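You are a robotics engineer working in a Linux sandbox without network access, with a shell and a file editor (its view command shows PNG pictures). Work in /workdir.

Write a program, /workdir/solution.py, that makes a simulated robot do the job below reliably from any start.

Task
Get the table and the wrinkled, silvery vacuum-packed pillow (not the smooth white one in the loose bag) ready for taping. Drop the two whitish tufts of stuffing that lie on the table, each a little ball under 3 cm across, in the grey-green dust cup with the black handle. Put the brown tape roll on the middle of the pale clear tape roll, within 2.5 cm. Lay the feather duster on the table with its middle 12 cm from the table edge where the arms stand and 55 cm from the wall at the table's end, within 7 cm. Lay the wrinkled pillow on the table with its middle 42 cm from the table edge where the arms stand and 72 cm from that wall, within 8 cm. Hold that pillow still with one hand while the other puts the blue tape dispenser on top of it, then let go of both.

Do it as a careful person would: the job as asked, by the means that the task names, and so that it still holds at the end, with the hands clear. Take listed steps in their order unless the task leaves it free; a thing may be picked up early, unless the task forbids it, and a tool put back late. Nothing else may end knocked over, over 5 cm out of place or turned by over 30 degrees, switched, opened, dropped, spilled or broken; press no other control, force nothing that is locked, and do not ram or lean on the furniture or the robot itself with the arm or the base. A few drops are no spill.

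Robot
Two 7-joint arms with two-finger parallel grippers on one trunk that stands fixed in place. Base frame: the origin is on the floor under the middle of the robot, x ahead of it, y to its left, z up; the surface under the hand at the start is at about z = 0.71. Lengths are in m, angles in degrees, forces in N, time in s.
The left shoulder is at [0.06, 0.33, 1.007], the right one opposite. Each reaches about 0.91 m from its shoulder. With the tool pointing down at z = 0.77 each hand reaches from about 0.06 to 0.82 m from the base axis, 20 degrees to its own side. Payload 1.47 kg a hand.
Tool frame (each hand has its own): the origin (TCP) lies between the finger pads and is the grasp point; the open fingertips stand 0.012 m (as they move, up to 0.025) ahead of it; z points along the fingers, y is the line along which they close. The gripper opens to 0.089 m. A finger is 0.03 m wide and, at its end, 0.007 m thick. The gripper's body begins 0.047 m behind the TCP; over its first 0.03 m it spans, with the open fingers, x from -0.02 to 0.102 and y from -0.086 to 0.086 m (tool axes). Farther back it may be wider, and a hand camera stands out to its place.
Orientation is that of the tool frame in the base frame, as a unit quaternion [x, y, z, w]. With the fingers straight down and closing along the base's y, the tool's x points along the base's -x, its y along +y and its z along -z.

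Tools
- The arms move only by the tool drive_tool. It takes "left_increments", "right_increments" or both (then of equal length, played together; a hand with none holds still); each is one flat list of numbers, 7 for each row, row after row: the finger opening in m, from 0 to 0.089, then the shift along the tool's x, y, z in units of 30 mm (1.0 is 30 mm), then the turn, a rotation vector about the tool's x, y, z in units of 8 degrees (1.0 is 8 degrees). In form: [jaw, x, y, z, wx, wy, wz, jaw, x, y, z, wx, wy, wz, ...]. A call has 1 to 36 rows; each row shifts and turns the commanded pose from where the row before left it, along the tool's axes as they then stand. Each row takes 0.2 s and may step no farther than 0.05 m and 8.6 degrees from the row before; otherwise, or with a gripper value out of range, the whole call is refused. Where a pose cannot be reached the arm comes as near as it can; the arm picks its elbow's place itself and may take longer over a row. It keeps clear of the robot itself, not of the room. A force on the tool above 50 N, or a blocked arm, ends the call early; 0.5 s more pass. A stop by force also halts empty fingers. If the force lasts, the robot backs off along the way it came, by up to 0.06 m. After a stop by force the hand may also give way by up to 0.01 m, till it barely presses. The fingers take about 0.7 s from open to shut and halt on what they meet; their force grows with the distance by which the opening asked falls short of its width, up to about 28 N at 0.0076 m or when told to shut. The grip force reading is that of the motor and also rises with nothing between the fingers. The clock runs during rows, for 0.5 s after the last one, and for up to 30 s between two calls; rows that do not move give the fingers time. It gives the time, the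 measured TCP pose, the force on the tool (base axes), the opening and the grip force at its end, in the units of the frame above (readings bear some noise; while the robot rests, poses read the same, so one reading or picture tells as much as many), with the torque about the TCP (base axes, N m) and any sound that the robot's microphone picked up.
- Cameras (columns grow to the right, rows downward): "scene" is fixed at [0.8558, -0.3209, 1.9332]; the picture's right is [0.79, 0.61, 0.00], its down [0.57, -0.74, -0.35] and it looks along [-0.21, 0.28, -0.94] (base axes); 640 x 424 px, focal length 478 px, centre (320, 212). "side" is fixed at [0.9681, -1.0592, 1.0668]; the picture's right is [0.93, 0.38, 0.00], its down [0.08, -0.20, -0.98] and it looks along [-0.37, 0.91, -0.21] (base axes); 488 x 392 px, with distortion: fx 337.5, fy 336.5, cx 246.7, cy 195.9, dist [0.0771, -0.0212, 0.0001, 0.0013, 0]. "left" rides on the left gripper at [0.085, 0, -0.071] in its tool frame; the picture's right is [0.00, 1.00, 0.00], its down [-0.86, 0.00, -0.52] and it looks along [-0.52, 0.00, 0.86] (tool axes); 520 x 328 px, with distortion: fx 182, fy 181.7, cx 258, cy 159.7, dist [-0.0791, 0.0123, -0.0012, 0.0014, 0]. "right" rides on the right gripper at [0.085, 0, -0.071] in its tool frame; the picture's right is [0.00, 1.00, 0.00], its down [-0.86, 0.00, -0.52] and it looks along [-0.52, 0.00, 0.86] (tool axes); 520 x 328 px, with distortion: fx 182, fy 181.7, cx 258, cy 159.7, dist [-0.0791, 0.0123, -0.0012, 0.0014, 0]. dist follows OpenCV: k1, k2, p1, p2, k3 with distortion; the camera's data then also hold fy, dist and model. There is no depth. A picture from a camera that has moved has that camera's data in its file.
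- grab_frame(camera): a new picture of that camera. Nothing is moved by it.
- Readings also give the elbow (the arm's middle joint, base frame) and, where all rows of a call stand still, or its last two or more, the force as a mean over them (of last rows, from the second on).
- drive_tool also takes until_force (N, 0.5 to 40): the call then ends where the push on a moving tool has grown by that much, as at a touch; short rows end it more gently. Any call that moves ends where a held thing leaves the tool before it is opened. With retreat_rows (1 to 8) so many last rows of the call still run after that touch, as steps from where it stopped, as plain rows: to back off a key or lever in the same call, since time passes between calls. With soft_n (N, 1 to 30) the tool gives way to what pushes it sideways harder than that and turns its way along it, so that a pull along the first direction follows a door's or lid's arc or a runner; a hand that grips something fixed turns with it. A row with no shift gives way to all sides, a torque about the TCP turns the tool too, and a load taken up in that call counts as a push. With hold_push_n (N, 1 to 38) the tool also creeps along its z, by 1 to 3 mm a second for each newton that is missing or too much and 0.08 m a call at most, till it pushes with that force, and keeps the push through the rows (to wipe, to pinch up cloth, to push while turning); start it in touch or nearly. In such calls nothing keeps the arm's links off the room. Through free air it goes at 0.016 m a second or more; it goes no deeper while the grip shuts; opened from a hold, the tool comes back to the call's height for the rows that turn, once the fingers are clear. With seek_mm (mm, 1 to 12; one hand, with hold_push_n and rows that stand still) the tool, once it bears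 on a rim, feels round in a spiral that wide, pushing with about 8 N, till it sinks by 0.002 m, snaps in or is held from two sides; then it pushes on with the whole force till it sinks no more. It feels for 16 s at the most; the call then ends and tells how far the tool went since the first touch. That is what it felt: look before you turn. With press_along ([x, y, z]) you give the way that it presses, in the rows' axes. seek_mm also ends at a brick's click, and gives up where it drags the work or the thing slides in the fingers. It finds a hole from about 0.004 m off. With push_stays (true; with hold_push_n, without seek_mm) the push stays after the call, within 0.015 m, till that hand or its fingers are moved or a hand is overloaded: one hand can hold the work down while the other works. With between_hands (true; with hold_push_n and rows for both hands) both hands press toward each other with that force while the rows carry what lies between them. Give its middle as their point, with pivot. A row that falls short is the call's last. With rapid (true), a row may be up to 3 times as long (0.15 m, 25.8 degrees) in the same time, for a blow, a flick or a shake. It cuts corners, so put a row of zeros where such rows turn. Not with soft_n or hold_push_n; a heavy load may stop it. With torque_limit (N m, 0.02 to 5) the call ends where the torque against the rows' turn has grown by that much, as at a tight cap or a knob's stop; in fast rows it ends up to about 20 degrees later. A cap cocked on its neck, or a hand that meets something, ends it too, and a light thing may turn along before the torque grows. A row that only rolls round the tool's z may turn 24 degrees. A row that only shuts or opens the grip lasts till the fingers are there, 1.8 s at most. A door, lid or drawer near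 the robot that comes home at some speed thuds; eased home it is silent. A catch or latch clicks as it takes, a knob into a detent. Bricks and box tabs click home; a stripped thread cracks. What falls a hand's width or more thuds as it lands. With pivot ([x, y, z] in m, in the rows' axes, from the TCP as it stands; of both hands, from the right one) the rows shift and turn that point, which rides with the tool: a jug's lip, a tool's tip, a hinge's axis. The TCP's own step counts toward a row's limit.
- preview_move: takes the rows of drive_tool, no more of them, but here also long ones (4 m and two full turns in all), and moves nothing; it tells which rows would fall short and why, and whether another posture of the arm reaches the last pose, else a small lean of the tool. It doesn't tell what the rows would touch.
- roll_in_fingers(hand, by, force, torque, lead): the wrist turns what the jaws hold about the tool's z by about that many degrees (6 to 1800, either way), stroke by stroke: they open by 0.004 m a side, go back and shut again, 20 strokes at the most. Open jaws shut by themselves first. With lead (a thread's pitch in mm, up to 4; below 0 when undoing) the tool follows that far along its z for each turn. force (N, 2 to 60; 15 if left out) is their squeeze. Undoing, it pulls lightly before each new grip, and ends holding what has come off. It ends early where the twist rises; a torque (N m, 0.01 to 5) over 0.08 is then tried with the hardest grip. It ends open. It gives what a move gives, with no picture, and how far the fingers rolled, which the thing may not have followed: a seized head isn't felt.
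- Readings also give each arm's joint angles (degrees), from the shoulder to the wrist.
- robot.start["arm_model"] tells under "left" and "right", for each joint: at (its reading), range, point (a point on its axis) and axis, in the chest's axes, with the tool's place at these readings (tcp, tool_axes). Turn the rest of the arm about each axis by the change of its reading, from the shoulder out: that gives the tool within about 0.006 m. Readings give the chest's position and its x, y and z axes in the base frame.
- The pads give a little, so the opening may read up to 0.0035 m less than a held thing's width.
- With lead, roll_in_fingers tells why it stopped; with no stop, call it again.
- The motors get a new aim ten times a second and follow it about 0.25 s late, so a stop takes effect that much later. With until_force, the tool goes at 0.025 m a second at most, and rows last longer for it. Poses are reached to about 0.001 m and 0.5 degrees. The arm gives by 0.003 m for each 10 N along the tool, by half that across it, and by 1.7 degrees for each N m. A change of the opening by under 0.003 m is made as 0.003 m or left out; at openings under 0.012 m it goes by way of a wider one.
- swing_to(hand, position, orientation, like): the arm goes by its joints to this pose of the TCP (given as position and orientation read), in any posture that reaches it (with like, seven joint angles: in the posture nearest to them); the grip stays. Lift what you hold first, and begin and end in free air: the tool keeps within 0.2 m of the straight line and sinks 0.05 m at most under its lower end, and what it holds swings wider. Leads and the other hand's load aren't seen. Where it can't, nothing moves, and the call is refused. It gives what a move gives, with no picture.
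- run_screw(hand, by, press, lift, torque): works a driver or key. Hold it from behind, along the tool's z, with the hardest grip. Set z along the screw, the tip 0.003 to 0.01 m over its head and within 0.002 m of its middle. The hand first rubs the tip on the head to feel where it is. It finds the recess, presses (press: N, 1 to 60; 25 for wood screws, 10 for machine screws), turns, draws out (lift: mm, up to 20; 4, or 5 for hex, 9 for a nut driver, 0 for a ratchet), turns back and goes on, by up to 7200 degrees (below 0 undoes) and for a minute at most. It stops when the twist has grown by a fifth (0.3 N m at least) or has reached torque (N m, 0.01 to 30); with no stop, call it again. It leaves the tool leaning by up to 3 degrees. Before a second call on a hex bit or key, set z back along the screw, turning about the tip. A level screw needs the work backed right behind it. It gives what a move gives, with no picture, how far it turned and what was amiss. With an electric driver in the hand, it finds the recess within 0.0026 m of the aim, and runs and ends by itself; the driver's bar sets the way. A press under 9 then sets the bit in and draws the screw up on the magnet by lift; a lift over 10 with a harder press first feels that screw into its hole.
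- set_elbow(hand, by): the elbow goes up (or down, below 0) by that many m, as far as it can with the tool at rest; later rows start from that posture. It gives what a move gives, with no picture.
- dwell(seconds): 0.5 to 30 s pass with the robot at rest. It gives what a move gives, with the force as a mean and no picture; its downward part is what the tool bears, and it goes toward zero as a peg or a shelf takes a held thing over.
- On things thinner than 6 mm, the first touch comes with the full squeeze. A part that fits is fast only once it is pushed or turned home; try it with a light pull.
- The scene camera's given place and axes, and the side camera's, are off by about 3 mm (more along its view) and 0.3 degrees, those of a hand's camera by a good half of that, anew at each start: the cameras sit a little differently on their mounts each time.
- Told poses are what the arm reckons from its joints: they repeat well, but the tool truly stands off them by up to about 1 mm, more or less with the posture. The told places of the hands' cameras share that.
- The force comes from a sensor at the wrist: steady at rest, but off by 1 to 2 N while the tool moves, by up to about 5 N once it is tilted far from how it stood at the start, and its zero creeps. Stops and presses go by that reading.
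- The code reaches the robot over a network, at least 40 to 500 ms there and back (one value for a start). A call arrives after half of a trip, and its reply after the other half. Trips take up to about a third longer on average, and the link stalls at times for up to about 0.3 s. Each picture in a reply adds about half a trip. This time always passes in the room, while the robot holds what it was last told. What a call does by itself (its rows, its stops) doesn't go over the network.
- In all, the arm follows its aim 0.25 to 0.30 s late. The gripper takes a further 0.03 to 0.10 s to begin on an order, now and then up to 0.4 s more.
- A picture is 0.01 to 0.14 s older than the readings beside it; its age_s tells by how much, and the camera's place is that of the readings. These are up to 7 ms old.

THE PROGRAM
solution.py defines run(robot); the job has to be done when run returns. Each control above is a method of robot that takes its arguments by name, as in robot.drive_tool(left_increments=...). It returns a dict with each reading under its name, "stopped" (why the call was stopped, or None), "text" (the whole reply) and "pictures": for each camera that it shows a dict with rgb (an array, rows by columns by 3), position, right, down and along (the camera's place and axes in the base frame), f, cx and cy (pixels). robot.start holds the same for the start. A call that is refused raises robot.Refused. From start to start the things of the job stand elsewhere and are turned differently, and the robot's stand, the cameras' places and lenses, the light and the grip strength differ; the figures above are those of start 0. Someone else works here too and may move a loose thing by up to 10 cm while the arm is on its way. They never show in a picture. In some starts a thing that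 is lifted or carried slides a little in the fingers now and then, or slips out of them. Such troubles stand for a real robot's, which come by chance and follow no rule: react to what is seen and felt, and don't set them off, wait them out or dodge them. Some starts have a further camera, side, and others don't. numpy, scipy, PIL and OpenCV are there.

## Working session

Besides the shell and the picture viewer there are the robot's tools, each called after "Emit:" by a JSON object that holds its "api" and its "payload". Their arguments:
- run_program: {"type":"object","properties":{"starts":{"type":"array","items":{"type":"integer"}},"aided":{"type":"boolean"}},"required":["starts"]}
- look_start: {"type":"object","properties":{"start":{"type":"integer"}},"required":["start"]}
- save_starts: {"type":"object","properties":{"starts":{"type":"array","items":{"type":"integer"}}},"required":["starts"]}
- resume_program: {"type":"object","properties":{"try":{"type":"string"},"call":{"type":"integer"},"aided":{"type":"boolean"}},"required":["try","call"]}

Start 0 reads:
time: 0.0
left_position: [0.3968, 0.238, 1.0781]
left_orientation: [-0.003, 1.0, -0.002, 0.0]
left_force: [0.0, 0.0, 0.0]
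left_wrist_torque: [0.0, 0.0, 0.0]
left_gripper_width: 0.0889
left_grip_force: 0.1
left_joint angles: [49.6, -28.9, -26.2, 122.7, -12.2, 83.7, -152.1]
left_elbow: [0.0129, 0.4209, 1.2862]
right_position: [0.3655, -0.1408, 1.0907]
right_orientation: [0.0, 1.0, 0.001, 0.001]
right_force: [0.0, 0.0, 0.0]
right_wrist_torque: [0.0, 0.0, 0.0]
right_gripper_width: 0.0889
right_grip_force: 0.1
right_joint angles: [58.9, -25.1, -21.0, 119.0, -8.7, 84.5, -139.5]
right_elbow: [0.0349, -0.4079, 1.2931]
chest position: [0.0004, 0.0, 1.0069]
chest axes: [[1.0, 0.0004, 0.0], [-0.0004, 1.0, 0.0], [0.0, 0.0, 1.0]]
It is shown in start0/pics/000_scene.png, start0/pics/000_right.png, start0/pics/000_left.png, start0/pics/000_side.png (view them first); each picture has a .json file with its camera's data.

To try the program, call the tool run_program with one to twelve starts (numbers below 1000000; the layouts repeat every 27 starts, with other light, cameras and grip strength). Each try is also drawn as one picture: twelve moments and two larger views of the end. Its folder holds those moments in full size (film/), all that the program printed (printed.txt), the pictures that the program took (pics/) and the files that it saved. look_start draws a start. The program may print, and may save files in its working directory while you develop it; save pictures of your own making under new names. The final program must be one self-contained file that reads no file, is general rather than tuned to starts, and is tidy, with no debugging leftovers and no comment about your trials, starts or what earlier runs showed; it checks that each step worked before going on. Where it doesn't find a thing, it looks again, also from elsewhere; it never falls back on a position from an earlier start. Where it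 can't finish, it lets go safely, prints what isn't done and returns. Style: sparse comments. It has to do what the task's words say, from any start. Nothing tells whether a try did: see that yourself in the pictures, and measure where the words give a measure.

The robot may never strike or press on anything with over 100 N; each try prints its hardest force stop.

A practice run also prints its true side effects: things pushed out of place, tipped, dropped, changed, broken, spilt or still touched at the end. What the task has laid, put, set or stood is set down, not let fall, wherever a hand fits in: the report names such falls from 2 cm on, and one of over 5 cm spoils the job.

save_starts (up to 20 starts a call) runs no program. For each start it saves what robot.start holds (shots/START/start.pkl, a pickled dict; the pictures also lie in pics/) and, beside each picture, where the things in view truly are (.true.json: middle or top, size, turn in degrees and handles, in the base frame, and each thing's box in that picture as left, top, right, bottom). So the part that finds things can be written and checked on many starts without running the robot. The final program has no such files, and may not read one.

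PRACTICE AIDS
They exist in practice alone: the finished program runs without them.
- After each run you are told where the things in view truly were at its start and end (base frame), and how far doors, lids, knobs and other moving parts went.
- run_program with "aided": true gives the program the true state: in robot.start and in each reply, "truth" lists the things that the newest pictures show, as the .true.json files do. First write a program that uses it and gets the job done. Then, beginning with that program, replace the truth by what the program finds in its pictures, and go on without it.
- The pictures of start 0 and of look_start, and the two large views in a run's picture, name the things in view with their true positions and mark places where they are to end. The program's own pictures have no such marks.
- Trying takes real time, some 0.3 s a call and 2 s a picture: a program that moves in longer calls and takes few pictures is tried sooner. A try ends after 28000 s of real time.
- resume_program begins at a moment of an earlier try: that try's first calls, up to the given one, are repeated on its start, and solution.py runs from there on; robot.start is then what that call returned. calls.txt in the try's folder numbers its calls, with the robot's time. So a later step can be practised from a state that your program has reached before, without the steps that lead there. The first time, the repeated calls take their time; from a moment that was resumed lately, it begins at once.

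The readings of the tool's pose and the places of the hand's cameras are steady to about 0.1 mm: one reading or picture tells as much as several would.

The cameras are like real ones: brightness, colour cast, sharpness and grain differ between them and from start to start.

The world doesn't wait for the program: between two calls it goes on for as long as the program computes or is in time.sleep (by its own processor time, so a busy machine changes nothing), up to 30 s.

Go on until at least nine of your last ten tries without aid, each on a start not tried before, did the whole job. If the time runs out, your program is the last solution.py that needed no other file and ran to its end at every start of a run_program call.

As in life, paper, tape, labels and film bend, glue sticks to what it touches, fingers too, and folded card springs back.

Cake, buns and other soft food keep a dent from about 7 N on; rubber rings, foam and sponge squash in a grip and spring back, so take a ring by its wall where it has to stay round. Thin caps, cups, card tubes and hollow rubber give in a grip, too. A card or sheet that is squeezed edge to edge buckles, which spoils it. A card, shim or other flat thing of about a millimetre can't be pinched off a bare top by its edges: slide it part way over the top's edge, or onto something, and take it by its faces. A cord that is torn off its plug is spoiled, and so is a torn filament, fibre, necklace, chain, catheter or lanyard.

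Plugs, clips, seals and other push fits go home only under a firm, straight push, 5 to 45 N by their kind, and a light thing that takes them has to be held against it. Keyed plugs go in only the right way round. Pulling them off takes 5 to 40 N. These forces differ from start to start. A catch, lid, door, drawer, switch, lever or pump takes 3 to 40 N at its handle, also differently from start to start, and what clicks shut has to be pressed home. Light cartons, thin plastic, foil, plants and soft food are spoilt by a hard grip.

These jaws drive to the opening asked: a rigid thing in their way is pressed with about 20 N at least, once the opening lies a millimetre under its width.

```bash
cd /workdir; ls -laR . | head -50; nproc; free -g; python3 -c "import sys; print(sys.version)"; pip list 2>/dev/null
```

```text
.:
total 16
drwxr-xr-x  4 agent agent 4096 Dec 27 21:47 .
drwxr-xr-x 22 root  root  4096 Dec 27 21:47 ..
drwxr-xr-x  2 agent agent 4096 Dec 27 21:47 pics
drwxr-xr-x  3 agent agent 4096 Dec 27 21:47 start0

./pics:
total 8
drwxr-xr-x 2 agent agent 4096 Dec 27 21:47 .
drwxr-xr-x 4 agent agent 4096 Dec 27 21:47 ..

./start0:
total 12
drwxr-xr-x 3 agent agent 4096 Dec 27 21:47 .
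drwxr-xr-x 4 agent agent 4096 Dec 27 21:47 ..
drwxr-xr-x 2 agent agent 4096 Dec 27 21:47 pics

./start0/pics:
total 1320
drwxr-xr-x 2 agent agent   4096 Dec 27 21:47 .
drwxr-xr-x 3 agent agent   4096 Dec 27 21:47 ..
-rw-r--r-- 1 agent agent    274 Jan  1  1970 000_left.json
-rw-r--r-- 1 agent agent 296940 Jan  1  1970 000_left.png
-rw-r--r-- 1 agent agent    275 Jan  1  1970 000_right.json
-rw-r--r-- 1 agent agent 293776 Jan  1  1970 000_right.png
-rw-r--r-- 1 agent agent    197 Jan  1  1970 000_scene.json
-rw-r--r-- 1 agent agent 447535 Jan  1  1970 000_scene.png
-rw-r--r-- 1 agent agent    275 Jan  1  1970 000_side.json
-rw-r--r-- 1 agent agent 279162 Jan  1  1970 000_side.png
2
               total        used        free      shared  buff/cache   available
Mem:               3           0           3           0           0           3
Swap:              0           0           0
3.13.15 (main, Aug  5 2026, 12:25:43) [GCC 15.3.0]
```

View /workdir/start0/pics/000_scene.png

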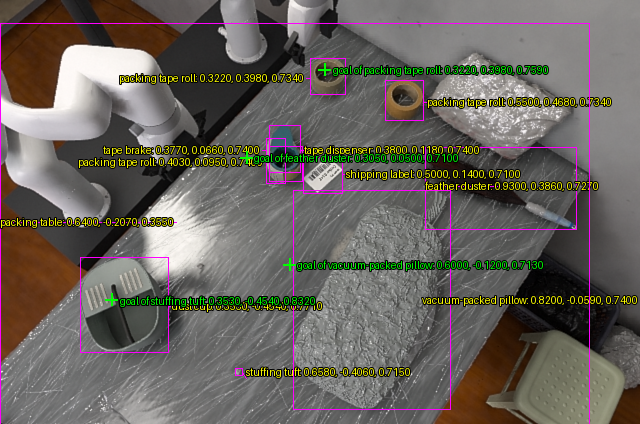

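View /workdir/start0/pics/000_right.png

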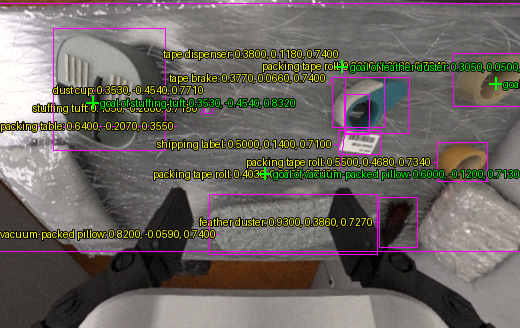

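View /workdir/start0/pics/000_left.png

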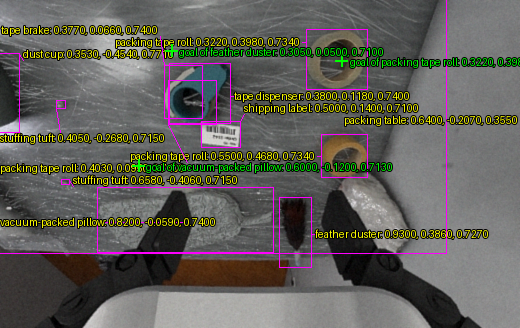

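View /workdir/start0/pics/000_side.png

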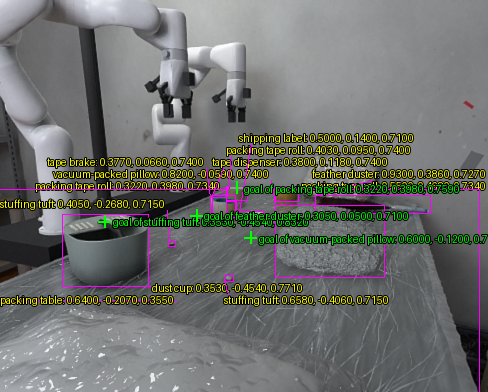

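Emit:
{"api": "save_starts", "payload": {"starts": [0,1,2,3,4,5,6,7,8,9,10,11,12,13,14,15,16,17,18,19]}}

```text
shots/0: start.pkl, pics/000_scene.true.json, pics/000_right.true.json, pics/000_left.true.json, pics/000_side.true.json
shots/1: start.pkl, pics/000_scene.true.json, pics/000_right.true.json, pics/000_left.true.json, pics/000_side.true.json
shots/2: start.pkl, pics/000_scene.true.json, pics/000_right.true.json, pics/000_left.true.json, pics/000_side.true.json
shots/3: start.pkl, pics/000_scene.true.json, pics/000_right.true.json, pics/000_left.true.json, pics/000_side.true.json
shots/4: start.pkl, pics/000_scene.true.json, pics/000_right.true.json, pics/000_left.true.json, pics/000_side.true.json
shots/5: start.pkl, pics/000_scene.true.json, pics/000_right.true.json, pics/000_left.true.json, pics/000_side.true.json
shots/6: start.pkl, pics/000_scene.true.json, pics/000_right.true.json, pics/000_left.true.json, pics/000_side.true.json
shots/7: start.pkl, pics/000_scene.true.json, pics/000_right.true.json, pics/000_left.true.json, pics/000_side.true.json
shots/8: start.pkl, pics/000_scene.true.json, pics/000_right.true.json, pics/000_left.true.json, pics/000_side.true.json
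shots/9: start.pkl, pics/000_scene.true.json, pics/000_right.true.json, pics/000_left.true.json, pics/000_side.true.json
shots/10: start.pkl, pics/000_scene.true.json, pics/000_right.true.json, pics/000_left.true.json, pics/000_side.true.json
shots/11: start.pkl, pics/000_scene.true.json, pics/000_right.true.json, pics/000_left.true.json, pics/000_side.true.json
shots/12: start.pkl, pics/000_scene.true.json, pics/000_right.true.json, pics/000_left.true.json, pics/000_side.true.json
shots/13: start.pkl, pics/000_scene.true.json, pics/000_right.true.json, pics/000_left.true.json, pics/000_side.true.json
shots/14: start.pkl, pics/000_scene.true.json, pics/000_right.true.json, pics/000_left.true.json, pics/000_side.true.json
shots/15: start.pkl, pics/000_scene.true.json, pics/000_right.true.json, pics/000_left.true.json, pics/000_side.true.json
shots/16: start.pkl, pics/000_scene.true.json, pics/000_right.true.json, pics/000_left.true.json, pics/000_side.true.json
shots/17: start.pkl, pics/000_scene.true.json, pics/000_right.true.json, pics/000_left.true.json, pics/000_side.true.json
shots/18: start.pkl, pics/000_scene.true.json, pics/000_right.true.json, pics/000_left.true.json, pics/000_side.true.json
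shots/19: start.pkl, pics/000_scene.true.json, pics/000_right.true.json, pics/000_left.true.json, pics/000_side.true.json
```

```bash
cd /workdir; cat start0/pics/*.json; python3 -c "
import numpy, scipy, PIL, cv2
print(numpy.__version__, scipy.__version__, PIL.__version__, cv2.__version__)
"; python3 -c "import torch" ; python3 -c "import sklearn"; python3 -c "import matplotlib"; which gcc g++ cc; ls shots shots/0 shots/0/pics; df -h .
```

```text
{"position": [0.3109, 0.2379, 1.148], "right": [-0.0048, 1.0, -0.0033], "down": [0.8557, 0.0059, 0.5175], "along": [0.5175, -0.0004, -0.8557], "f": 182.0, "cx": 258.0, "cy": 159.7, "fy": 181.7, "dist": [-0.0791, 0.0123, -0.0012, 0.0014, 0], "model": "radial", "age_s": 0.03}{"position": [0.2809, -0.1409, 1.1604], "right": [0.0008, 1.0, 0.0032], "down": [0.8553, -0.0023, 0.5182], "along": [0.5182, 0.0023, -0.8553], "f": 182.0, "cx": 258.0, "cy": 159.7, "fy": 181.7, "dist": [-0.0791, 0.0123, -0.0012, 0.0014, 0], "model": "radial", "age_s": 0.034}{"position": [0.8558, -0.3209, 1.9332], "right": [0.7929, 0.6093, 0.0], "down": [0.5701, -0.7419, -0.3528], "along": [-0.215, 0.2797, -0.9357], "f": 477.6, "cx": 320.0, "cy": 212.0, "age_s": 0.036}{"position": [0.9681, -1.0592, 1.0668], "right": [0.9264, 0.3765, 0.0], "down": [0.0802, -0.1974, -0.977], "along": [-0.3678, 0.9052, -0.2131], "f": 337.5, "cx": 246.7, "cy": 195.9, "fy": 336.5, "dist": [0.0771, -0.0212, 0.0001, 0.0013, 0], "model": "radial", "age_s": 0.085}2.3.5 1.16.1 12.3.0 4.12.0
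shots:
0
1
10
11
12
13
14
15
16
17
18
19
2
3
4
5
6
7
8
9

shots/0:
pics
start.pkl

shots/0/pics:
000_left.json
000_left.png
000_left.true.json
000_right.json
000_right.png
000_right.true.json
000_scene.json
000_scene.png
000_scene.true.json
000_side.json
000_side.png
000_side.true.json
Filesystem      Size  Used Avail Use% Mounted on
/dev/vda        252G  1.4G   80G   2% /Traceback (most recent call last):
  File "<string>", line 1, in <module>
    import torch
ModuleNotFoundError: No module named 'torch'
Traceback (most recent call last):
  File "<string>", line 1, in <module>
    import sklearn
ModuleNotFoundError: No module named 'sklearn'
Traceback (most recent call last):
  File "<string>", line 1, in <module>
    import matplotlib
ModuleNotFoundError: No module named 'matplotlib'
which: no gcc in (/usr/local/sbin:/usr/local/bin:/usr/sbin:/usr/bin:/sbin:/bin)
which: no g++ in (/usr/local/sbin:/usr/local/bin:/usr/sbin:/usr/bin:/sbin:/bin)
which: no cc in (/usr/local/sbin:/usr/local/bin:/usr/sbin:/usr/bin:/sbin:/bin)
```

Emit:
{"api": "save_starts", "payload": {"starts": [20,21,22,23,24,25,26,27,28,29,30,31,32,33,34,35,36,37,38,39]}}

```text
shots/20: start.pkl, pics/000_scene.true.json, pics/000_right.true.json, pics/000_left.true.json, pics/000_side.true.json
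shots/21: start.pkl, pics/000_scene.true.json, pics/000_right.true.json, pics/000_left.true.json, pics/000_side.true.json
shots/22: start.pkl, pics/000_scene.true.json, pics/000_right.true.json, pics/000_left.true.json, pics/000_side.true.json
shots/23: start.pkl, pics/000_scene.true.json, pics/000_right.true.json, pics/000_left.true.json, pics/000_side.true.json
shots/24: start.pkl, pics/000_scene.true.json, pics/000_right.true.json, pics/000_left.true.json, pics/000_side.true.json
shots/25: start.pkl, pics/000_scene.true.json, pics/000_right.true.json, pics/000_left.true.json, pics/000_side.true.json
shots/26: start.pkl, pics/000_scene.true.json, pics/000_right.true.json, pics/000_left.true.json, pics/000_side.true.json
shots/27: start.pkl, pics/000_scene.true.json, pics/000_right.true.json, pics/000_left.true.json, pics/000_side.true.json
shots/28: start.pkl, pics/000_scene.true.json, pics/000_right.true.json, pics/000_left.true.json, pics/000_side.true.json
shots/29: start.pkl, pics/000_scene.true.json, pics/000_right.true.json, pics/000_left.true.json, pics/000_side.true.json
shots/30: start.pkl, pics/000_scene.true.json, pics/000_right.true.json, pics/000_left.true.json, pics/000_side.true.json
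shots/31: start.pkl, pics/000_scene.true.json, pics/000_right.true.json, pics/000_left.true.json, pics/000_side.true.json
shots/32: start.pkl, pics/000_scene.true.json, pics/000_right.true.json, pics/000_left.true.json, pics/000_side.true.json
shots/33: start.pkl, pics/000_scene.true.json, pics/000_right.true.json, pics/000_left.true.json, pics/000_side.true.json
shots/34: start.pkl, pics/000_scene.true.json, pics/000_right.true.json, pics/000_left.true.json, pics/000_side.true.json
shots/35: start.pkl, pics/000_scene.true.json, pics/000_right.true.json, pics/000_left.true.json, pics/000_side.true.json
shots/36: start.pkl, pics/000_scene.true.json, pics/000_right.true.json, pics/000_left.true.json, pics/000_side.true.json
shots/37: start.pkl, pics/000_scene.true.json, pics/000_right.true.json, pics/000_left.true.json, pics/000_side.true.json
shots/38: start.pkl, pics/000_scene.true.json, pics/000_right.true.json, pics/000_left.true.json, pics/000_side.true.json
shots/39: start.pkl, pics/000_scene.true.json, pics/000_right.true.json, pics/000_left.true.json, pics/000_side.true.json
```

```bash
cd /workdir; python3 -c "
import pickle, json
s=pickle.load(open('shots/0/start.pkl','rb'))
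for k,v in s.items():
    if k=='pictures':
        for c,p in v.items(): print(c,{a:(b if a!='rgb' else b.shape) for a,b in p.items()})
    else: print(k, ':', v)
"; for c in scene left right side; do echo $c; cat shots/0/pics/000_$c.true.json; echo; done
```

```text
stopped : None
text : time: 0.0
left_position: [0.3968, 0.238, 1.0781]
left_orientation: [-0.003, 1.0, -0.002, 0.0]
left_force: [0.0, 0.0, 0.0]
left_wrist_torque: [0.0, 0.0, 0.0]
left_gripper_width: 0.0889
left_grip_force: 0.1
left_joint angles: [49.6, -28.9, -26.2, 122.7, -12.2, 83.7, -152.1]
left_elbow: [0.0129, 0.4209, 1.2862]
right_position: [0.3655, -0.1408, 1.0907]
right_orientation: [0.0, 1.0, 0.001, 0.001]
right_force: [0.0, 0.0, 0.0]
right_wrist_torque: [0.0, 0.0, 0.0]
right_gripper_width: 0.0889
right_grip_force: 0.1
right_joint angles: [58.9, -25.1, -21.0, 119.0, -8.7, 84.5, -139.5]
right_elbow: [0.0349, -0.4079, 1.2931]
chest position: [0.0004, 0.0, 1.0069]
chest axes: [[1.0, 0.0004, 0.0], [-0.0004, 1.0, 0.0], [0.0, 0.0, 1.0]]
time : 0.0
left_position : [0.3968, 0.238, 1.0781]
left_orientation : [-0.003, 1.0, -0.002, 0.0]
left_force : [0.0, 0.0, 0.0]
left_wrist_torque : [0.0, 0.0, 0.0]
left_gripper_width : 0.0889
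left_grip_force : 0.1
left_joint angles : [49.6, -28.9, -26.2, 122.7, -12.2, 83.7, -152.1]
left_elbow : [0.0129, 0.4209, 1.2862]
right_position : [0.3655, -0.1408, 1.0907]
right_orientation : [0.0, 1.0, 0.001, 0.001]
right_force : [0.0, 0.0, 0.0]
right_wrist_torque : [0.0, 0.0, 0.0]
right_gripper_width : 0.0889
right_grip_force : 0.1
right_joint angles : [58.9, -25.1, -21.0, 119.0, -8.7, 84.5, -139.5]
right_elbow : [0.0349, -0.4079, 1.2931]
chest position : [0.0004, 0.0, 1.0069]
chest axes : [[1.0, 0.0004, 0.0], [-0.0004, 1.0, 0.0], [0.0, 0.0, 1.0]]
scene {'position': array([ 0.8558, -0.3209,  1.9332]), 'right': array([0.7929, 0.6093, 0.    ]), 'down': array([ 0.5701, -0.7419, -0.3528]), 'along': array([-0.215 ,  0.2797, -0.9357]), 'f': 477.6, 'cx': 320.0, 'cy': 212.0, 'age_s': 0.036, 'rgb': (424, 640, 3)}
right {'position': array([ 0.2809, -0.1409,  1.1604]), 'right': array([8.0e-04, 1.0e+00, 3.2e-03]), 'down': array([ 0.8553, -0.0023,  0.5182]), 'along': array([ 0.5182,  0.0023, -0.8553]), 'f': 182.0, 'cx': 258.0, 'cy': 159.7, 'fy': 181.7, 'dist': array([-0.0791,  0.0123, -0.0012,  0.0014,  0.    ]), 'model': 'radial', 'age_s': 0.034, 'rgb': (328, 520, 3)}
left {'position': array([0.3109, 0.2379, 1.148 ]), 'right': array([-0.0048,  1.    , -0.0033]), 'down': array([0.8557, 0.0059, 0.5175]), 'along': array([ 5.175e-01, -4.000e-04, -8.557e-01]), 'f': 182.0, 'cx': 258.0, 'cy': 159.7, 'fy': 181.7, 'dist': array([-0.0791,  0.0123, -0.0012,  0.0014,  0.    ]), 'model': 'radial', 'age_s': 0.03, 'rgb': (328, 520, 3)}
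side {'position': array([ 0.9681, -1.0592,  1.0668]), 'right': array([0.9264, 0.3765, 0.    ]), 'down': array([ 0.0802, -0.1974, -0.977 ]), 'along': array([-0.3678,  0.9052, -0.2131]), 'f': 337.5, 'cx': 246.7, 'cy': 195.9, 'fy': 336.5, 'dist': array([ 0.0771, -0.0212,  0.0001,  0.0013,  0.    ]), 'model': 'radial', 'age_s': 0.085, 'rgb': (392, 488, 3)}
arm_model : {'left': {'at': [49.59, -28.86, -26.19, 122.66, -12.16, 83.68, -152.06], 'range': [[-175.0, 175.0], [-116.0, 118.0], [-175.0, 175.0], [-3.0, 181.0], [-175.0, 175.0], [-95.0, 178.0], [-175.0, 175.0]], 'point': [[0.06, 0.33, 0.0], [0.06, 0.33, 0.0], [-0.0317, 0.4377, 0.2566], [0.0127, 0.4213, 0.2793], [0.3293, 0.2742, 0.3177], [0.3293, 0.2742, 0.3177], [0.3966, 0.2386, 0.2208]], 'axis': [[0.0, 0.0, -1.0], [0.7614, 0.6482, 0.0], [0.3129, -0.3675, -0.8758], [0.4327, 0.876, -0.213], [-0.8807, 0.4613, 0.1079], [0.4636, 0.886, -0.0037], [-0.0002, 0.0043, 1.0]], 'slides': [False, False, False, False, False, False, False], 'tcp': [0.3967, 0.2379, 0.071], 'tool_axes': [[-1.0, -0.0056, -0.0002], [-0.0056, 1.0, -0.0043], [0.0002, -0.0043, -1.0]]}, 'right': {'at': [58.88, -25.06, -21.03, 119.02, -8.73, 84.5, -139.53], 'range': [[-175.0, 175.0], [-116.0, 118.0], [-175.0, 175.0], [-3.0, 181.0], [-175.0, 175.0], [-95.0, 178.0], [-175.0, 175.0]], 'point': [[0.06, -0.33, 0.0], [0.06, -0.33, 0.0], [-0.0041, -0.4362, 0.2654], [0.0349, -0.408, 0.2862], [0.3074, -0.1908, 0.3303], [0.3074, -0.1908, 0.3303], [0.3653, -0.1413, 0.2335]], 'axis': [[0.0, 0.0, 1.0], [-0.8561, 0.5168, 0.0], [-0.2189, -0.3625, 0.9059], [-0.631, 0.7607, 0.152], [0.757, 0.6466, -0.0938], [-0.6494, 0.7604, 0.0009], [0.001, 0.002, -1.0]], 'slides': [False, False, False, False, False, False, False], 'tcp': [0.3654, -0.141, 0.0837], 'tool_axes': [[-1.0, -0.0005, -0.001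], [-0.0005, 1.0, 0.002], [0.001, 0.002, -1.0]]}}
scene
{"time_s": 0.0, "things": [{"name": "stuffing tuft", "centre": [0.405, -0.268, 0.715], "size": [0.02, 0.019, 0.014], "yaw": 31.0, "tilt": 24, "foot_top_z": [0.704, 0.727]}, {"name": "dust cup", "centre": [0.353, -0.454, 0.771], "size": [0.168, 0.214, 0.123], "yaw": 63.0, "tilt": 0, "foot_top_z": [0.71, 0.833], "box": [80, 257, 168, 352]}, {"name": "stuffing tuft", "centre": [0.658, -0.406, 0.715], "size": [0.02, 0.015, 0.013], "yaw": -114.0, "tilt": 34, "foot_top_z": [0.703, 0.727], "box": [235, 368, 242, 375]}, {"name": "packing tape roll", "centre": [0.55, 0.468, 0.734], "size": [0.104, 0.104, 0.048], "yaw": 0.0, "tilt": 0, "foot_top_z": [0.71, 0.758], "box": [385, 80, 423, 120]}, {"name": "packing tape roll", "centre": [0.322, 0.398, 0.734], "size": [0.104, 0.104, 0.048], "yaw": -9.0, "tilt": 0, "foot_top_z": [0.71, 0.758], "box": [310, 58, 345, 94]}, {"name": "feather duster", "centre": [0.93, 0.386, 0.727], "size": [0.427, 0.086, 0.046], "yaw": -170.0, "tilt": 2, "foot_top_z": [0.696, 0.758], "box": [425, 147, 576, 229]}, {"name": "packing table back strip", "top": [0.315, -0.25, 0.71], "size": [1.4, 0.23], "yaw": 90.0}, {"name": "vacuum-packed pillow", "centre": [0.82, -0.059, 0.74], "corners": [[0.684, 0.144, 0.743], [0.756, -0.303, 0.743], [0.949, -0.288, 0.735], [0.817, 0.282, 0.71]], "top_z": 0.775, "box": [293, 190, 450, 409]}, {"name": "packing table", "centre": [0.64, -0.207, 0.355], "size": [1.626, 0.92, 0.71], "yaw": 90.0, "tilt": 0, "foot_top_z": [0.0, 0.71], "box": [0, 23, 589, 424]}, {"name": "tape dispenser", "centre": [0.38, 0.118, 0.74], "size": [0.078, 0.139, 0.06], "yaw": 42.0, "tilt": 0, "foot_top_z": [0.71, 0.77], "box": [269, 125, 300, 172]}, {"name": "packing tape roll", "centre": [0.403,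 0.095, 0.74], "moves": "turns", "axis": [0.0, 0.0, 1.0], "pivot": [0.403, 0.095, 0.74], "now": 0.0, "shut_open": [0.0, 360.0], "box": [269, 146, 302, 181]}, {"name": "tape brake", "centre": [0.377, 0.066, 0.74], "moves": "turns", "axis": [0.0, 0.0, 1.0], "pivot": [0.338, 0.113, 0.74], "now": -0.0, "shut_open": [0.0, 2.0], "box": [266, 138, 285, 183]}, {"name": "shipping label", "centre": [0.5, 0.14, 0.71], "size": [0.1, 0.06, 0.0], "yaw": -98.0, "tilt": 0, "foot_top_z": [0.71, 0.71], "box": [303, 157, 342, 193]}]}
left
{"time_s": 0.0, "things": [{"name": "stuffing tuft", "centre": [0.405, -0.268, 0.715], "size": [0.02, 0.019, 0.014], "yaw": 31.0, "tilt": 24, "foot_top_z": [0.704, 0.727], "box": [56, 100, 65, 108]}, {"name": "dust cup", "centre": [0.353, -0.454, 0.771], "size": [0.168, 0.214, 0.123], "yaw": 63.0, "tilt": 0, "foot_top_z": [0.71, 0.833], "box": [-12, 53, 19, 132]}, {"name": "stuffing tuft", "centre": [0.658, -0.406, 0.715], "size": [0.02, 0.015, 0.013], "yaw": -114.0, "tilt": 34, "foot_top_z": [0.703, 0.727], "box": [61, 179, 69, 184]}, {"name": "packing tape roll", "centre": [0.55, 0.468, 0.734], "size": [0.104, 0.104, 0.048], "yaw": 0.0, "tilt": 0, "foot_top_z": [0.71, 0.758], "box": [321, 134, 367, 177]}, {"name": "packing tape roll", "centre": [0.322, 0.398, 0.734], "size": [0.104, 0.104, 0.048], "yaw": -9.0, "tilt": 0, "foot_top_z": [0.71, 0.758], "box": [306, 29, 367, 89]}, {"name": "feather duster", "centre": [0.93, 0.386, 0.727], "size": [0.427, 0.086, 0.046], "yaw": -170.0, "tilt": 2, "foot_top_z": [0.696, 0.758], "box": [279, 197, 311, 267]}, {"name": "packing table back strip", "top": [0.315, -0.25, 0.71], "size": [1.4, 0.23], "yaw": 90.0}, {"name": "vacuum-packed pillow", "centre": [0.82, -0.059, 0.74], "corners": [[0.684, 0.144, 0.743], [0.756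, -0.303, 0.743], [0.949, -0.288, 0.735], [0.817, 0.282, 0.71]], "top_z": 0.775, "box": [97, 187, 273, 252]}, {"name": "packing table", "centre": [0.64, -0.207, 0.355], "size": [1.626, 0.92, 0.71], "yaw": 90.0, "tilt": 0, "foot_top_z": [0.0, 0.71], "box": [-15, -14, 446, 253]}, {"name": "tape dispenser", "centre": [0.38, 0.118, 0.74], "size": [0.078, 0.139, 0.06], "yaw": 42.0, "tilt": 0, "foot_top_z": [0.71, 0.77], "box": [169, 63, 230, 123]}, {"name": "packing tape roll", "centre": [0.403, 0.095, 0.74], "moves": "turns", "axis": [0.0, 0.0, 1.0], "pivot": [0.403, 0.095, 0.74], "now": 0.0, "shut_open": [0.0, 360.0], "box": [168, 80, 216, 124]}, {"name": "tape brake", "centre": [0.377, 0.066, 0.74], "moves": "turns", "axis": [0.0, 0.0, 1.0], "pivot": [0.338, 0.113, 0.74], "now": -0.0, "shut_open": [0.0, 2.0], "box": [164, 65, 202, 118]}, {"name": "shipping label", "centre": [0.5, 0.14, 0.71], "size": [0.1, 0.06, 0.0], "yaw": -98.0, "tilt": 0, "foot_top_z": [0.71, 0.71], "box": [201, 121, 240, 147]}]}
right
{"time_s": 0.0, "things": [{"name": "stuffing tuft", "centre": [0.405, -0.268, 0.715], "size": [0.02, 0.019, 0.014], "yaw": 31.0, "tilt": 24, "foot_top_z": [0.704, 0.727], "box": [204, 106, 212, 113]}, {"name": "dust cup", "centre": [0.353, -0.454, 0.771], "size": [0.168, 0.214, 0.123], "yaw": 63.0, "tilt": 0, "foot_top_z": [0.71, 0.833], "box": [53, 28, 165, 150]}, {"name": "stuffing tuft", "centre": [0.658, -0.406, 0.715], "size": [0.02, 0.015, 0.013], "yaw": -114.0, "tilt": 34, "foot_top_z": [0.703, 0.727]}, {"name": "packing tape roll", "centre": [0.55, 0.468, 0.734], "size": [0.104, 0.104, 0.048], "yaw": 0.0, "tilt": 0, "foot_top_z": [0.71, 0.758], "box": [437, 142, 487, 181]}, {"name": "packing tape roll", "centre": [0.322, 0.398, 0.734], "size": [0.104, 0.104, 0.048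], "yaw": -9.0, "tilt": 0, "foot_top_z": [0.71, 0.758], "box": [453, 53, 527, 106]}, {"name": "feather duster", "centre": [0.93, 0.386, 0.727], "size": [0.427, 0.086, 0.046], "yaw": -170.0, "tilt": 2, "foot_top_z": [0.696, 0.758], "box": [379, 197, 417, 247]}, {"name": "packing table back strip", "top": [0.315, -0.25, 0.71], "size": [1.4, 0.23], "yaw": 90.0}, {"name": "vacuum-packed pillow", "centre": [0.82, -0.059, 0.74], "corners": [[0.684, 0.144, 0.743], [0.756, -0.303, 0.743], [0.949, -0.288, 0.735], [0.817, 0.282, 0.71]], "top_z": 0.775, "box": [209, 194, 377, 254]}, {"name": "packing table", "centre": [0.64, -0.207, 0.355], "size": [1.626, 0.92, 0.71], "yaw": 90.0, "tilt": 0, "foot_top_z": [0.0, 0.71], "box": [-14, 3, 535, 251]}, {"name": "tape dispenser", "centre": [0.38, 0.118, 0.74], "size": [0.078, 0.139, 0.06], "yaw": 42.0, "tilt": 0, "foot_top_z": [0.71, 0.77], "box": [345, 77, 409, 133]}, {"name": "packing tape roll", "centre": [0.403, 0.095, 0.74], "moves": "turns", "axis": [0.0, 0.0, 1.0], "pivot": [0.403, 0.095, 0.74], "now": 0.0, "shut_open": [0.0, 360.0], "box": [344, 94, 369, 134]}, {"name": "tape brake", "centre": [0.377, 0.066, 0.74], "moves": "turns", "axis": [0.0, 0.0, 1.0], "pivot": [0.338, 0.113, 0.74], "now": -0.0, "shut_open": [0.0, 2.0], "box": [332, 77, 384, 127]}, {"name": "shipping label", "centre": [0.5, 0.14, 0.71], "size": [0.1, 0.06, 0.0], "yaw": -98.0, "tilt": 0, "foot_top_z": [0.71, 0.71], "box": [338, 130, 380, 154]}]}
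side
{"time_s": 0.0, "things": [{"name": "stuffing tuft", "centre": [0.405, -0.268, 0.715], "size": [0.02, 0.019, 0.014], "yaw": 31.0, "tilt": 24, "foot_top_z": [0.704, 0.727], "box": [168, 241, 175, 246]}, {"name": "dust cup", "centre": [0.353, -0.454, 0.771], "size": [0.168, 0.214, 0.123], "yaw": 63.0, "tilt": 0, "foot_top_z": [0.71, 0.833], "box": [62, 214, 148, 286]}, {"name": "stuffing tuft", "centre": [0.658, -0.406, 0.715], "size": [0.02, 0.015, 0.013], "yaw": -114.0, "tilt": 34, "foot_top_z": [0.703, 0.727], "box": [224, 275, 233, 281]}, {"name": "packing tape roll", "centre": [0.55, 0.468, 0.734], "size": [0.104, 0.104, 0.048], "yaw": 0.0, "tilt": 0, "foot_top_z": [0.71, 0.758], "box": [275, 186, 298, 201]}, {"name": "packing tape roll", "centre": [0.322, 0.398, 0.734], "size": [0.104, 0.104, 0.048], "yaw": -9.0, "tilt": 0, "foot_top_z": [0.71, 0.758], "box": [226, 186, 247, 200]}, {"name": "feather duster", "centre": [0.93, 0.386, 0.727], "size": [0.427, 0.086, 0.046], "yaw": -170.0, "tilt": 2, "foot_top_z": [0.696, 0.758], "box": [315, 195, 430, 213]}, {"name": "packing table back strip", "top": [0.315, -0.25, 0.71], "size": [1.4, 0.23], "yaw": 90.0}, {"name": "vacuum-packed pillow", "centre": [0.82, -0.059, 0.74], "corners": [[0.684, 0.144, 0.743], [0.756, -0.303, 0.743], [0.949, -0.288, 0.735], [0.817, 0.282, 0.71]], "top_z": 0.775, "box": [275, 205, 384, 277]}, {"name": "packing table", "centre": [0.64, -0.207, 0.355], "size": [1.626, 0.92, 0.71], "yaw": 90.0, "tilt": 0, "foot_top_z": [0.0, 0.71], "box": [-7, 189, 479, 399]}, {"name": "tape dispenser", "centre": [0.38, 0.118, 0.74], "size": [0.078, 0.139, 0.06], "yaw": 42.0, "tilt": 0, "foot_top_z": [0.71, 0.77], "box": [212, 195, 235, 217]}, {"name": "packing tape roll", "centre": [0.403, 0.095, 0.74], "moves":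 "turns", "axis": [0.0, 0.0, 1.0], "pivot": [0.403, 0.095, 0.74], "now": 0.0, "shut_open": [0.0, 360.0], "box": [226, 201, 236, 217]}, {"name": "tape brake", "centre": [0.377, 0.066, 0.74], "moves": "turns", "axis": [0.0, 0.0, 1.0], "pivot": [0.338, 0.113, 0.74], "now": -0.0, "shut_open": [0.0, 2.0], "box": [210, 197, 226, 218]}, {"name": "shipping label", "centre": [0.5, 0.14, 0.71], "size": [0.1, 0.06, 0.0], "yaw": -98.0, "tilt": 0, "foot_top_z": [0.71, 0.71], "box": [239, 211, 263, 219]}]}
```

```bash
cd /workdir; mkdir -p dev view; cat > dev/montage.py <<'EOF'
import sys, cv2, numpy as np
def montage(ims, cols, path, labels=None):
    h=max(i.shape[0] for i in ims); w=max(i.shape[1] for i in ims)
    rows=(len(ims)+cols-1)//cols
    M=np.zeros((rows*h,cols*w,3),np.uint8)
    for k,i in enumerate(ims):
        i=i.copy()
        if i.ndim==2: i=cv2.cvtColor(i,cv2.COLOR_GRAY2BGR)
        if labels: cv2.putText(i,str(labels[k]),(4,16),0,0.55,(0,255,255),2)
        M[k//cols*h:k//cols*h+i.shape[0],k%cols*w:k%cols*w+i.shape[1]]=i
    cv2.imwrite(path,M)
EOF
python3 - <<'EOF'
import sys; sys.path.insert(0,'dev')
from montage import *
for b in range(3):
    ks=list(range(b*9,b*9+9))
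    montage([cv2.imread(f'shots/{k}/pics/000_scene.png') for k in ks],3,f'view/scenes{b}.png',ks)
import json,pickle
for k in range(40):
    s=pickle.load(open(f'shots/{k}/start.pkl','rb'))
    T={}
    for c in s['pictures']:
        for t in json.load(open(f'shots/{k}/pics/000_{c}.true.json'))['things']:
            T[(t['name'],tuple(t.get('centre',t.get('top'))))]=t
    o=f'{k:2d} '
    for n in ['packing table','stuffing tuft','dust cup','packing tape roll','feather duster','vacuum-packed pillow','tape dispenser']:
        for (nn,c),t in T.items():
            if nn==n and 'moves' not in t: o+=f"{n.split()[-1][:4]}({c[0]:.2f},{c[1]:.2f}"+(f",{t['yaw']:.0f}" if 'yaw' in t and n not in('stuffing tuft','packing tape roll') else '')+") "
    print(o, list(s['pictures'])[3:])
EOF
```

```text
 0 tabl(0.64,-0.21,90) tuft(0.41,-0.27) tuft(0.66,-0.41) cup(0.35,-0.45,63) roll(0.55,0.47) roll(0.32,0.40) dust(0.93,0.39,-170) pill(0.82,-0.06) disp(0.38,0.12,42)  ['side']
 1 tabl(0.64,-0.11,90) tuft(0.51,-0.28) tuft(0.50,-0.06) cup(0.27,-0.54,85) roll(0.64,0.41) roll(0.29,0.46) dust(0.93,0.49,-170) pill(0.82,0.04) disp(0.51,0.47,7)  ['side']
 2 tabl(0.64,-0.11,90) tuft(0.50,-0.05) tuft(0.68,-0.23) cup(0.32,-0.50,-172) roll(0.35,0.63) roll(0.28,0.49) dust(0.93,0.49,-170) pill(0.82,0.04) disp(0.57,0.37,-143)  ['side']
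 3 tabl(0.64,-0.11,90) tuft(0.28,-0.20) tuft(0.62,-0.47) cup(0.40,-0.37,97) roll(0.56,0.51) roll(0.35,0.50) dust(0.93,0.49,-170) pill(0.82,0.04) disp(0.32,0.34,-131)  ['side']
 4 tabl(0.64,-0.21,90) tuft(0.28,-0.26) tuft(0.59,-0.43) cup(0.38,-0.44,111) roll(0.50,0.32) roll(0.29,0.38) dust(0.93,0.39,-170) pill(0.82,-0.06) disp(0.65,0.36,-6)  ['side']
 5 tabl(0.64,-0.21,90) tuft(0.34,-0.03) tuft(0.64,-0.33) cup(0.43,-0.40,-13) roll(0.46,0.53) roll(0.31,0.38) dust(0.93,0.39,-170) pill(0.82,-0.06) disp(0.62,0.16,-46)  ['side']
 6 tabl(0.64,-0.11,90) tuft(0.40,-0.19) tuft(0.59,-0.50) cup(0.39,-0.39,-37) roll(0.54,0.54) roll(0.33,0.55) dust(0.93,0.49,-170) pill(0.82,0.04) disp(0.39,0.30,20)  ['side']
 7 tabl(0.64,-0.16,90) tuft(0.32,-0.09) tuft(0.59,-0.47) cup(0.42,-0.44,0) roll(0.52,0.58) roll(0.31,0.42) dust(0.93,0.44,-170) pill(0.82,-0.01) disp(0.61,0.34,106)  ['side']
 8 tabl(0.64,-0.21,90) tuft(0.55,-0.30) tuft(0.52,-0.26) cup(0.38,-0.44,-60) roll(0.52,0.53) roll(0.26,0.42) dust(0.93,0.39,-170) pill(0.82,-0.06) disp(0.47,0.37,-49)  ['side']
 9 tabl(0.64,-0.16,90) tuft(0.47,-0.14) tuft(0.57,-0.41) cup(0.39,-0.46,66) roll(0.51,0.41) roll(0.28,0.46) dust(0.93,0.44,-170) pill(0.82,-0.01) disp(0.62,0.22,155)  ['side']
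10 tabl(0.64,-0.21,90) tuft(0.32,-0.09) tuft(0.65,-0.36) cup(0.35,-0.45,30) roll(0.51,0.29) roll(0.31,0.46) dust(0.93,0.39,-170) pill(0.82,-0.06) disp(0.36,0.18,92)  ['side']
11 tabl(0.64,-0.11,90) tuft(0.35,-0.14) tuft(0.72,-0.43) cup(0.36,-0.26,90) roll(0.52,0.59) roll(0.29,0.55) dust(0.93,0.49,-170) pill(0.82,0.04) disp(0.60,0.30,-169)  ['side']
12 tabl(0.64,-0.11,90) tuft(0.50,-0.15) tuft(0.42,-0.14) cup(0.40,-0.38,67) roll(0.53,0.53) roll(0.29,0.55) dust(0.93,0.49,-170) pill(0.82,0.04) disp(0.34,0.39,-48)  ['side']
13 tabl(0.64,-0.21,90) tuft(0.50,-0.34) tuft(0.46,-0.38) cup(0.32,-0.28,90) roll(0.48,0.50) roll(0.42,0.35) dust(0.93,0.39,-170) pill(0.82,-0.06) disp(0.62,0.29,-145)  ['side']
14 tabl(0.64,-0.11,90) tuft(0.40,-0.05) tuft(0.54,-0.30) cup(0.41,-0.31,-6) roll(0.46,0.53) roll(0.27,0.50) dust(0.93,0.49,-170) pill(0.82,0.04) disp(0.56,0.39,-75)  ['side']
15 tabl(0.64,-0.21,90) tuft(0.40,-0.03) tuft(0.39,-0.27) cup(0.38,-0.47,-92) roll(0.53,0.52) roll(0.30,0.42) dust(0.93,0.39,-170) pill(0.82,-0.06) disp(0.59,0.31,-118)  ['side']
16 tabl(0.64,-0.11,90) tuft(0.41,-0.14) tuft(0.31,-0.20) cup(0.31,-0.35,4) roll(0.50,0.63) roll(0.29,0.47) dust(0.93,0.49,-170) pill(0.82,0.04) disp(0.61,0.41,-154)  ['side']
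17 tabl(0.64,-0.21,90) tuft(0.33,-0.10) tuft(0.52,-0.31) cup(0.39,-0.48,-86) roll(0.48,0.30) roll(0.27,0.41) dust(0.93,0.39,-170) pill(0.82,-0.06) disp(0.26,0.18,-180)  ['side']
18 tabl(0.64,-0.21,90) tuft(0.42,-0.28) tuft(0.50,-0.14) cup(0.41,-0.49,45) roll(0.47,0.49) roll(0.30,0.43) dust(0.93,0.39,-170) pill(0.82,-0.06) disp(0.31,0.13,97)  ['side']
19 tabl(0.64,-0.21,90) tuft(0.39,-0.18) tuft(0.43,-0.31) cup(0.38,-0.44,-92) roll(0.54,0.42) roll(0.36,0.41) dust(0.93,0.39,-170) pill(0.82,-0.06) disp(0.36,0.17,147)  ['side']
20 tabl(0.64,-0.11,90) tuft(0.49,-0.04) tuft(0.62,-0.20) cup(0.27,-0.56,-87) roll(0.51,0.55) roll(0.33,0.51) dust(0.93,0.49,-170) pill(0.82,0.04) disp(0.37,0.31,-88)  ['side']
21 tabl(0.64,-0.16,90) tuft(0.47,-0.03) tuft(0.48,-0.09) cup(0.38,-0.33,-40) roll(0.60,0.43) roll(0.28,0.49) dust(0.93,0.44,-170) pill(0.82,-0.01) disp(0.35,0.32,9)  ['side']
22 tabl(0.64,-0.11,90) tuft(0.42,-0.17) tuft(0.34,-0.15) cup(0.39,-0.41,-174) roll(0.45,0.49) roll(0.30,0.55) dust(0.93,0.49,-170) pill(0.82,0.04) disp(0.30,0.32,131)  ['side']
23 tabl(0.64,-0.16,90) tuft(0.28,-0.17) tuft(0.68,-0.50) cup(0.43,-0.35,75) roll(0.62,0.46) roll(0.29,0.43) dust(0.93,0.44,-170) pill(0.82,-0.01) disp(0.37,0.26,110)  ['side']
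24 tabl(0.64,-0.21,90) tuft(0.32,-0.17) tuft(0.47,-0.24) cup(0.40,-0.42,18) roll(0.46,0.34) roll(0.30,0.45) dust(0.93,0.39,-170) pill(0.82,-0.06) disp(0.62,0.18,-54)  ['side']
25 tabl(0.64,-0.11,90) tuft(0.30,-0.16) tuft(0.62,-0.32) cup(0.38,-0.32,62) roll(0.62,0.42) roll(0.30,0.56) dust(0.93,0.49,-170) pill(0.82,0.04) disp(0.33,0.38,-105)  ['side']
26 tabl(0.64,-0.21,90) tuft(0.67,-0.36) tuft(0.46,-0.24) cup(0.36,-0.41,-144) roll(0.60,0.36) roll(0.34,0.44) dust(0.93,0.39,-170) pill(0.82,-0.06) disp(0.38,0.12,124)  ['side']
27 tabl(0.64,-0.21,90) tuft(0.41,-0.27) tuft(0.66,-0.41) cup(0.35,-0.45,63) roll(0.55,0.47) roll(0.32,0.40) dust(0.93,0.39,-170) pill(0.82,-0.06) disp(0.38,0.12,42)  ['side']
28 tabl(0.64,-0.11,90) tuft(0.51,-0.28) tuft(0.50,-0.06) cup(0.27,-0.54,85) roll(0.64,0.41) roll(0.29,0.46) dust(0.93,0.49,-170) pill(0.82,0.04) disp(0.51,0.47,7)  ['side']
29 tabl(0.64,-0.11,90) tuft(0.50,-0.05) tuft(0.68,-0.23) cup(0.32,-0.50,-172) roll(0.35,0.63) roll(0.28,0.49) dust(0.93,0.49,-170) pill(0.82,0.04) disp(0.57,0.37,-143)  ['side']
30 tabl(0.64,-0.11,90) tuft(0.28,-0.20) tuft(0.62,-0.47) cup(0.40,-0.37,97) roll(0.56,0.51) roll(0.35,0.50) dust(0.93,0.49,-170) pill(0.82,0.04) disp(0.32,0.34,-131)  ['side']
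31 tabl(0.64,-0.21,90) tuft(0.28,-0.26) tuft(0.59,-0.43) cup(0.38,-0.44,111) roll(0.50,0.32) roll(0.29,0.38) dust(0.93,0.39,-170) pill(0.82,-0.06) disp(0.65,0.36,-6)  ['side']
32 tabl(0.64,-0.21,90) tuft(0.34,-0.03) tuft(0.64,-0.33) cup(0.43,-0.40,-13) roll(0.46,0.53) roll(0.31,0.38) dust(0.93,0.39,-170) pill(0.82,-0.06) disp(0.62,0.16,-46)  ['side']
33 tabl(0.64,-0.11,90) tuft(0.40,-0.19) tuft(0.59,-0.50) cup(0.39,-0.39,-37) roll(0.54,0.54) roll(0.33,0.55) dust(0.93,0.49,-170) pill(0.82,0.04) disp(0.39,0.30,20)  ['side']
34 tabl(0.64,-0.16,90) tuft(0.32,-0.09) tuft(0.59,-0.47) cup(0.42,-0.44,0) roll(0.52,0.58) roll(0.31,0.42) dust(0.93,0.44,-170) pill(0.82,-0.01) disp(0.61,0.34,106)  ['side']
35 tabl(0.64,-0.21,90) tuft(0.55,-0.30) tuft(0.52,-0.26) cup(0.38,-0.44,-60) roll(0.52,0.53) roll(0.26,0.42) dust(0.93,0.39,-170) pill(0.82,-0.06) disp(0.47,0.37,-49)  ['side']
36 tabl(0.64,-0.16,90) tuft(0.47,-0.14) tuft(0.57,-0.41) cup(0.39,-0.46,66) roll(0.51,0.41) roll(0.28,0.46) dust(0.93,0.44,-170) pill(0.82,-0.01) disp(0.62,0.22,155)  ['side']
37 tabl(0.64,-0.21,90) tuft(0.32,-0.09) tuft(0.65,-0.36) cup(0.35,-0.45,30) roll(0.51,0.29) roll(0.31,0.46) dust(0.93,0.39,-170) pill(0.82,-0.06) disp(0.36,0.18,92)  ['side']
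38 tabl(0.64,-0.11,90) tuft(0.35,-0.14) tuft(0.72,-0.43) cup(0.36,-0.26,90) roll(0.52,0.59) roll(0.29,0.55) dust(0.93,0.49,-170) pill(0.82,0.04) disp(0.60,0.30,-169)  ['side']
39 tabl(0.64,-0.11,90) tuft(0.50,-0.15) tuft(0.42,-0.14) cup(0.40,-0.38,67) roll(0.53,0.53) roll(0.29,0.55) dust(0.93,0.49,-170) pill(0.82,0.04) disp(0.34,0.39,-48)  ['side']
```

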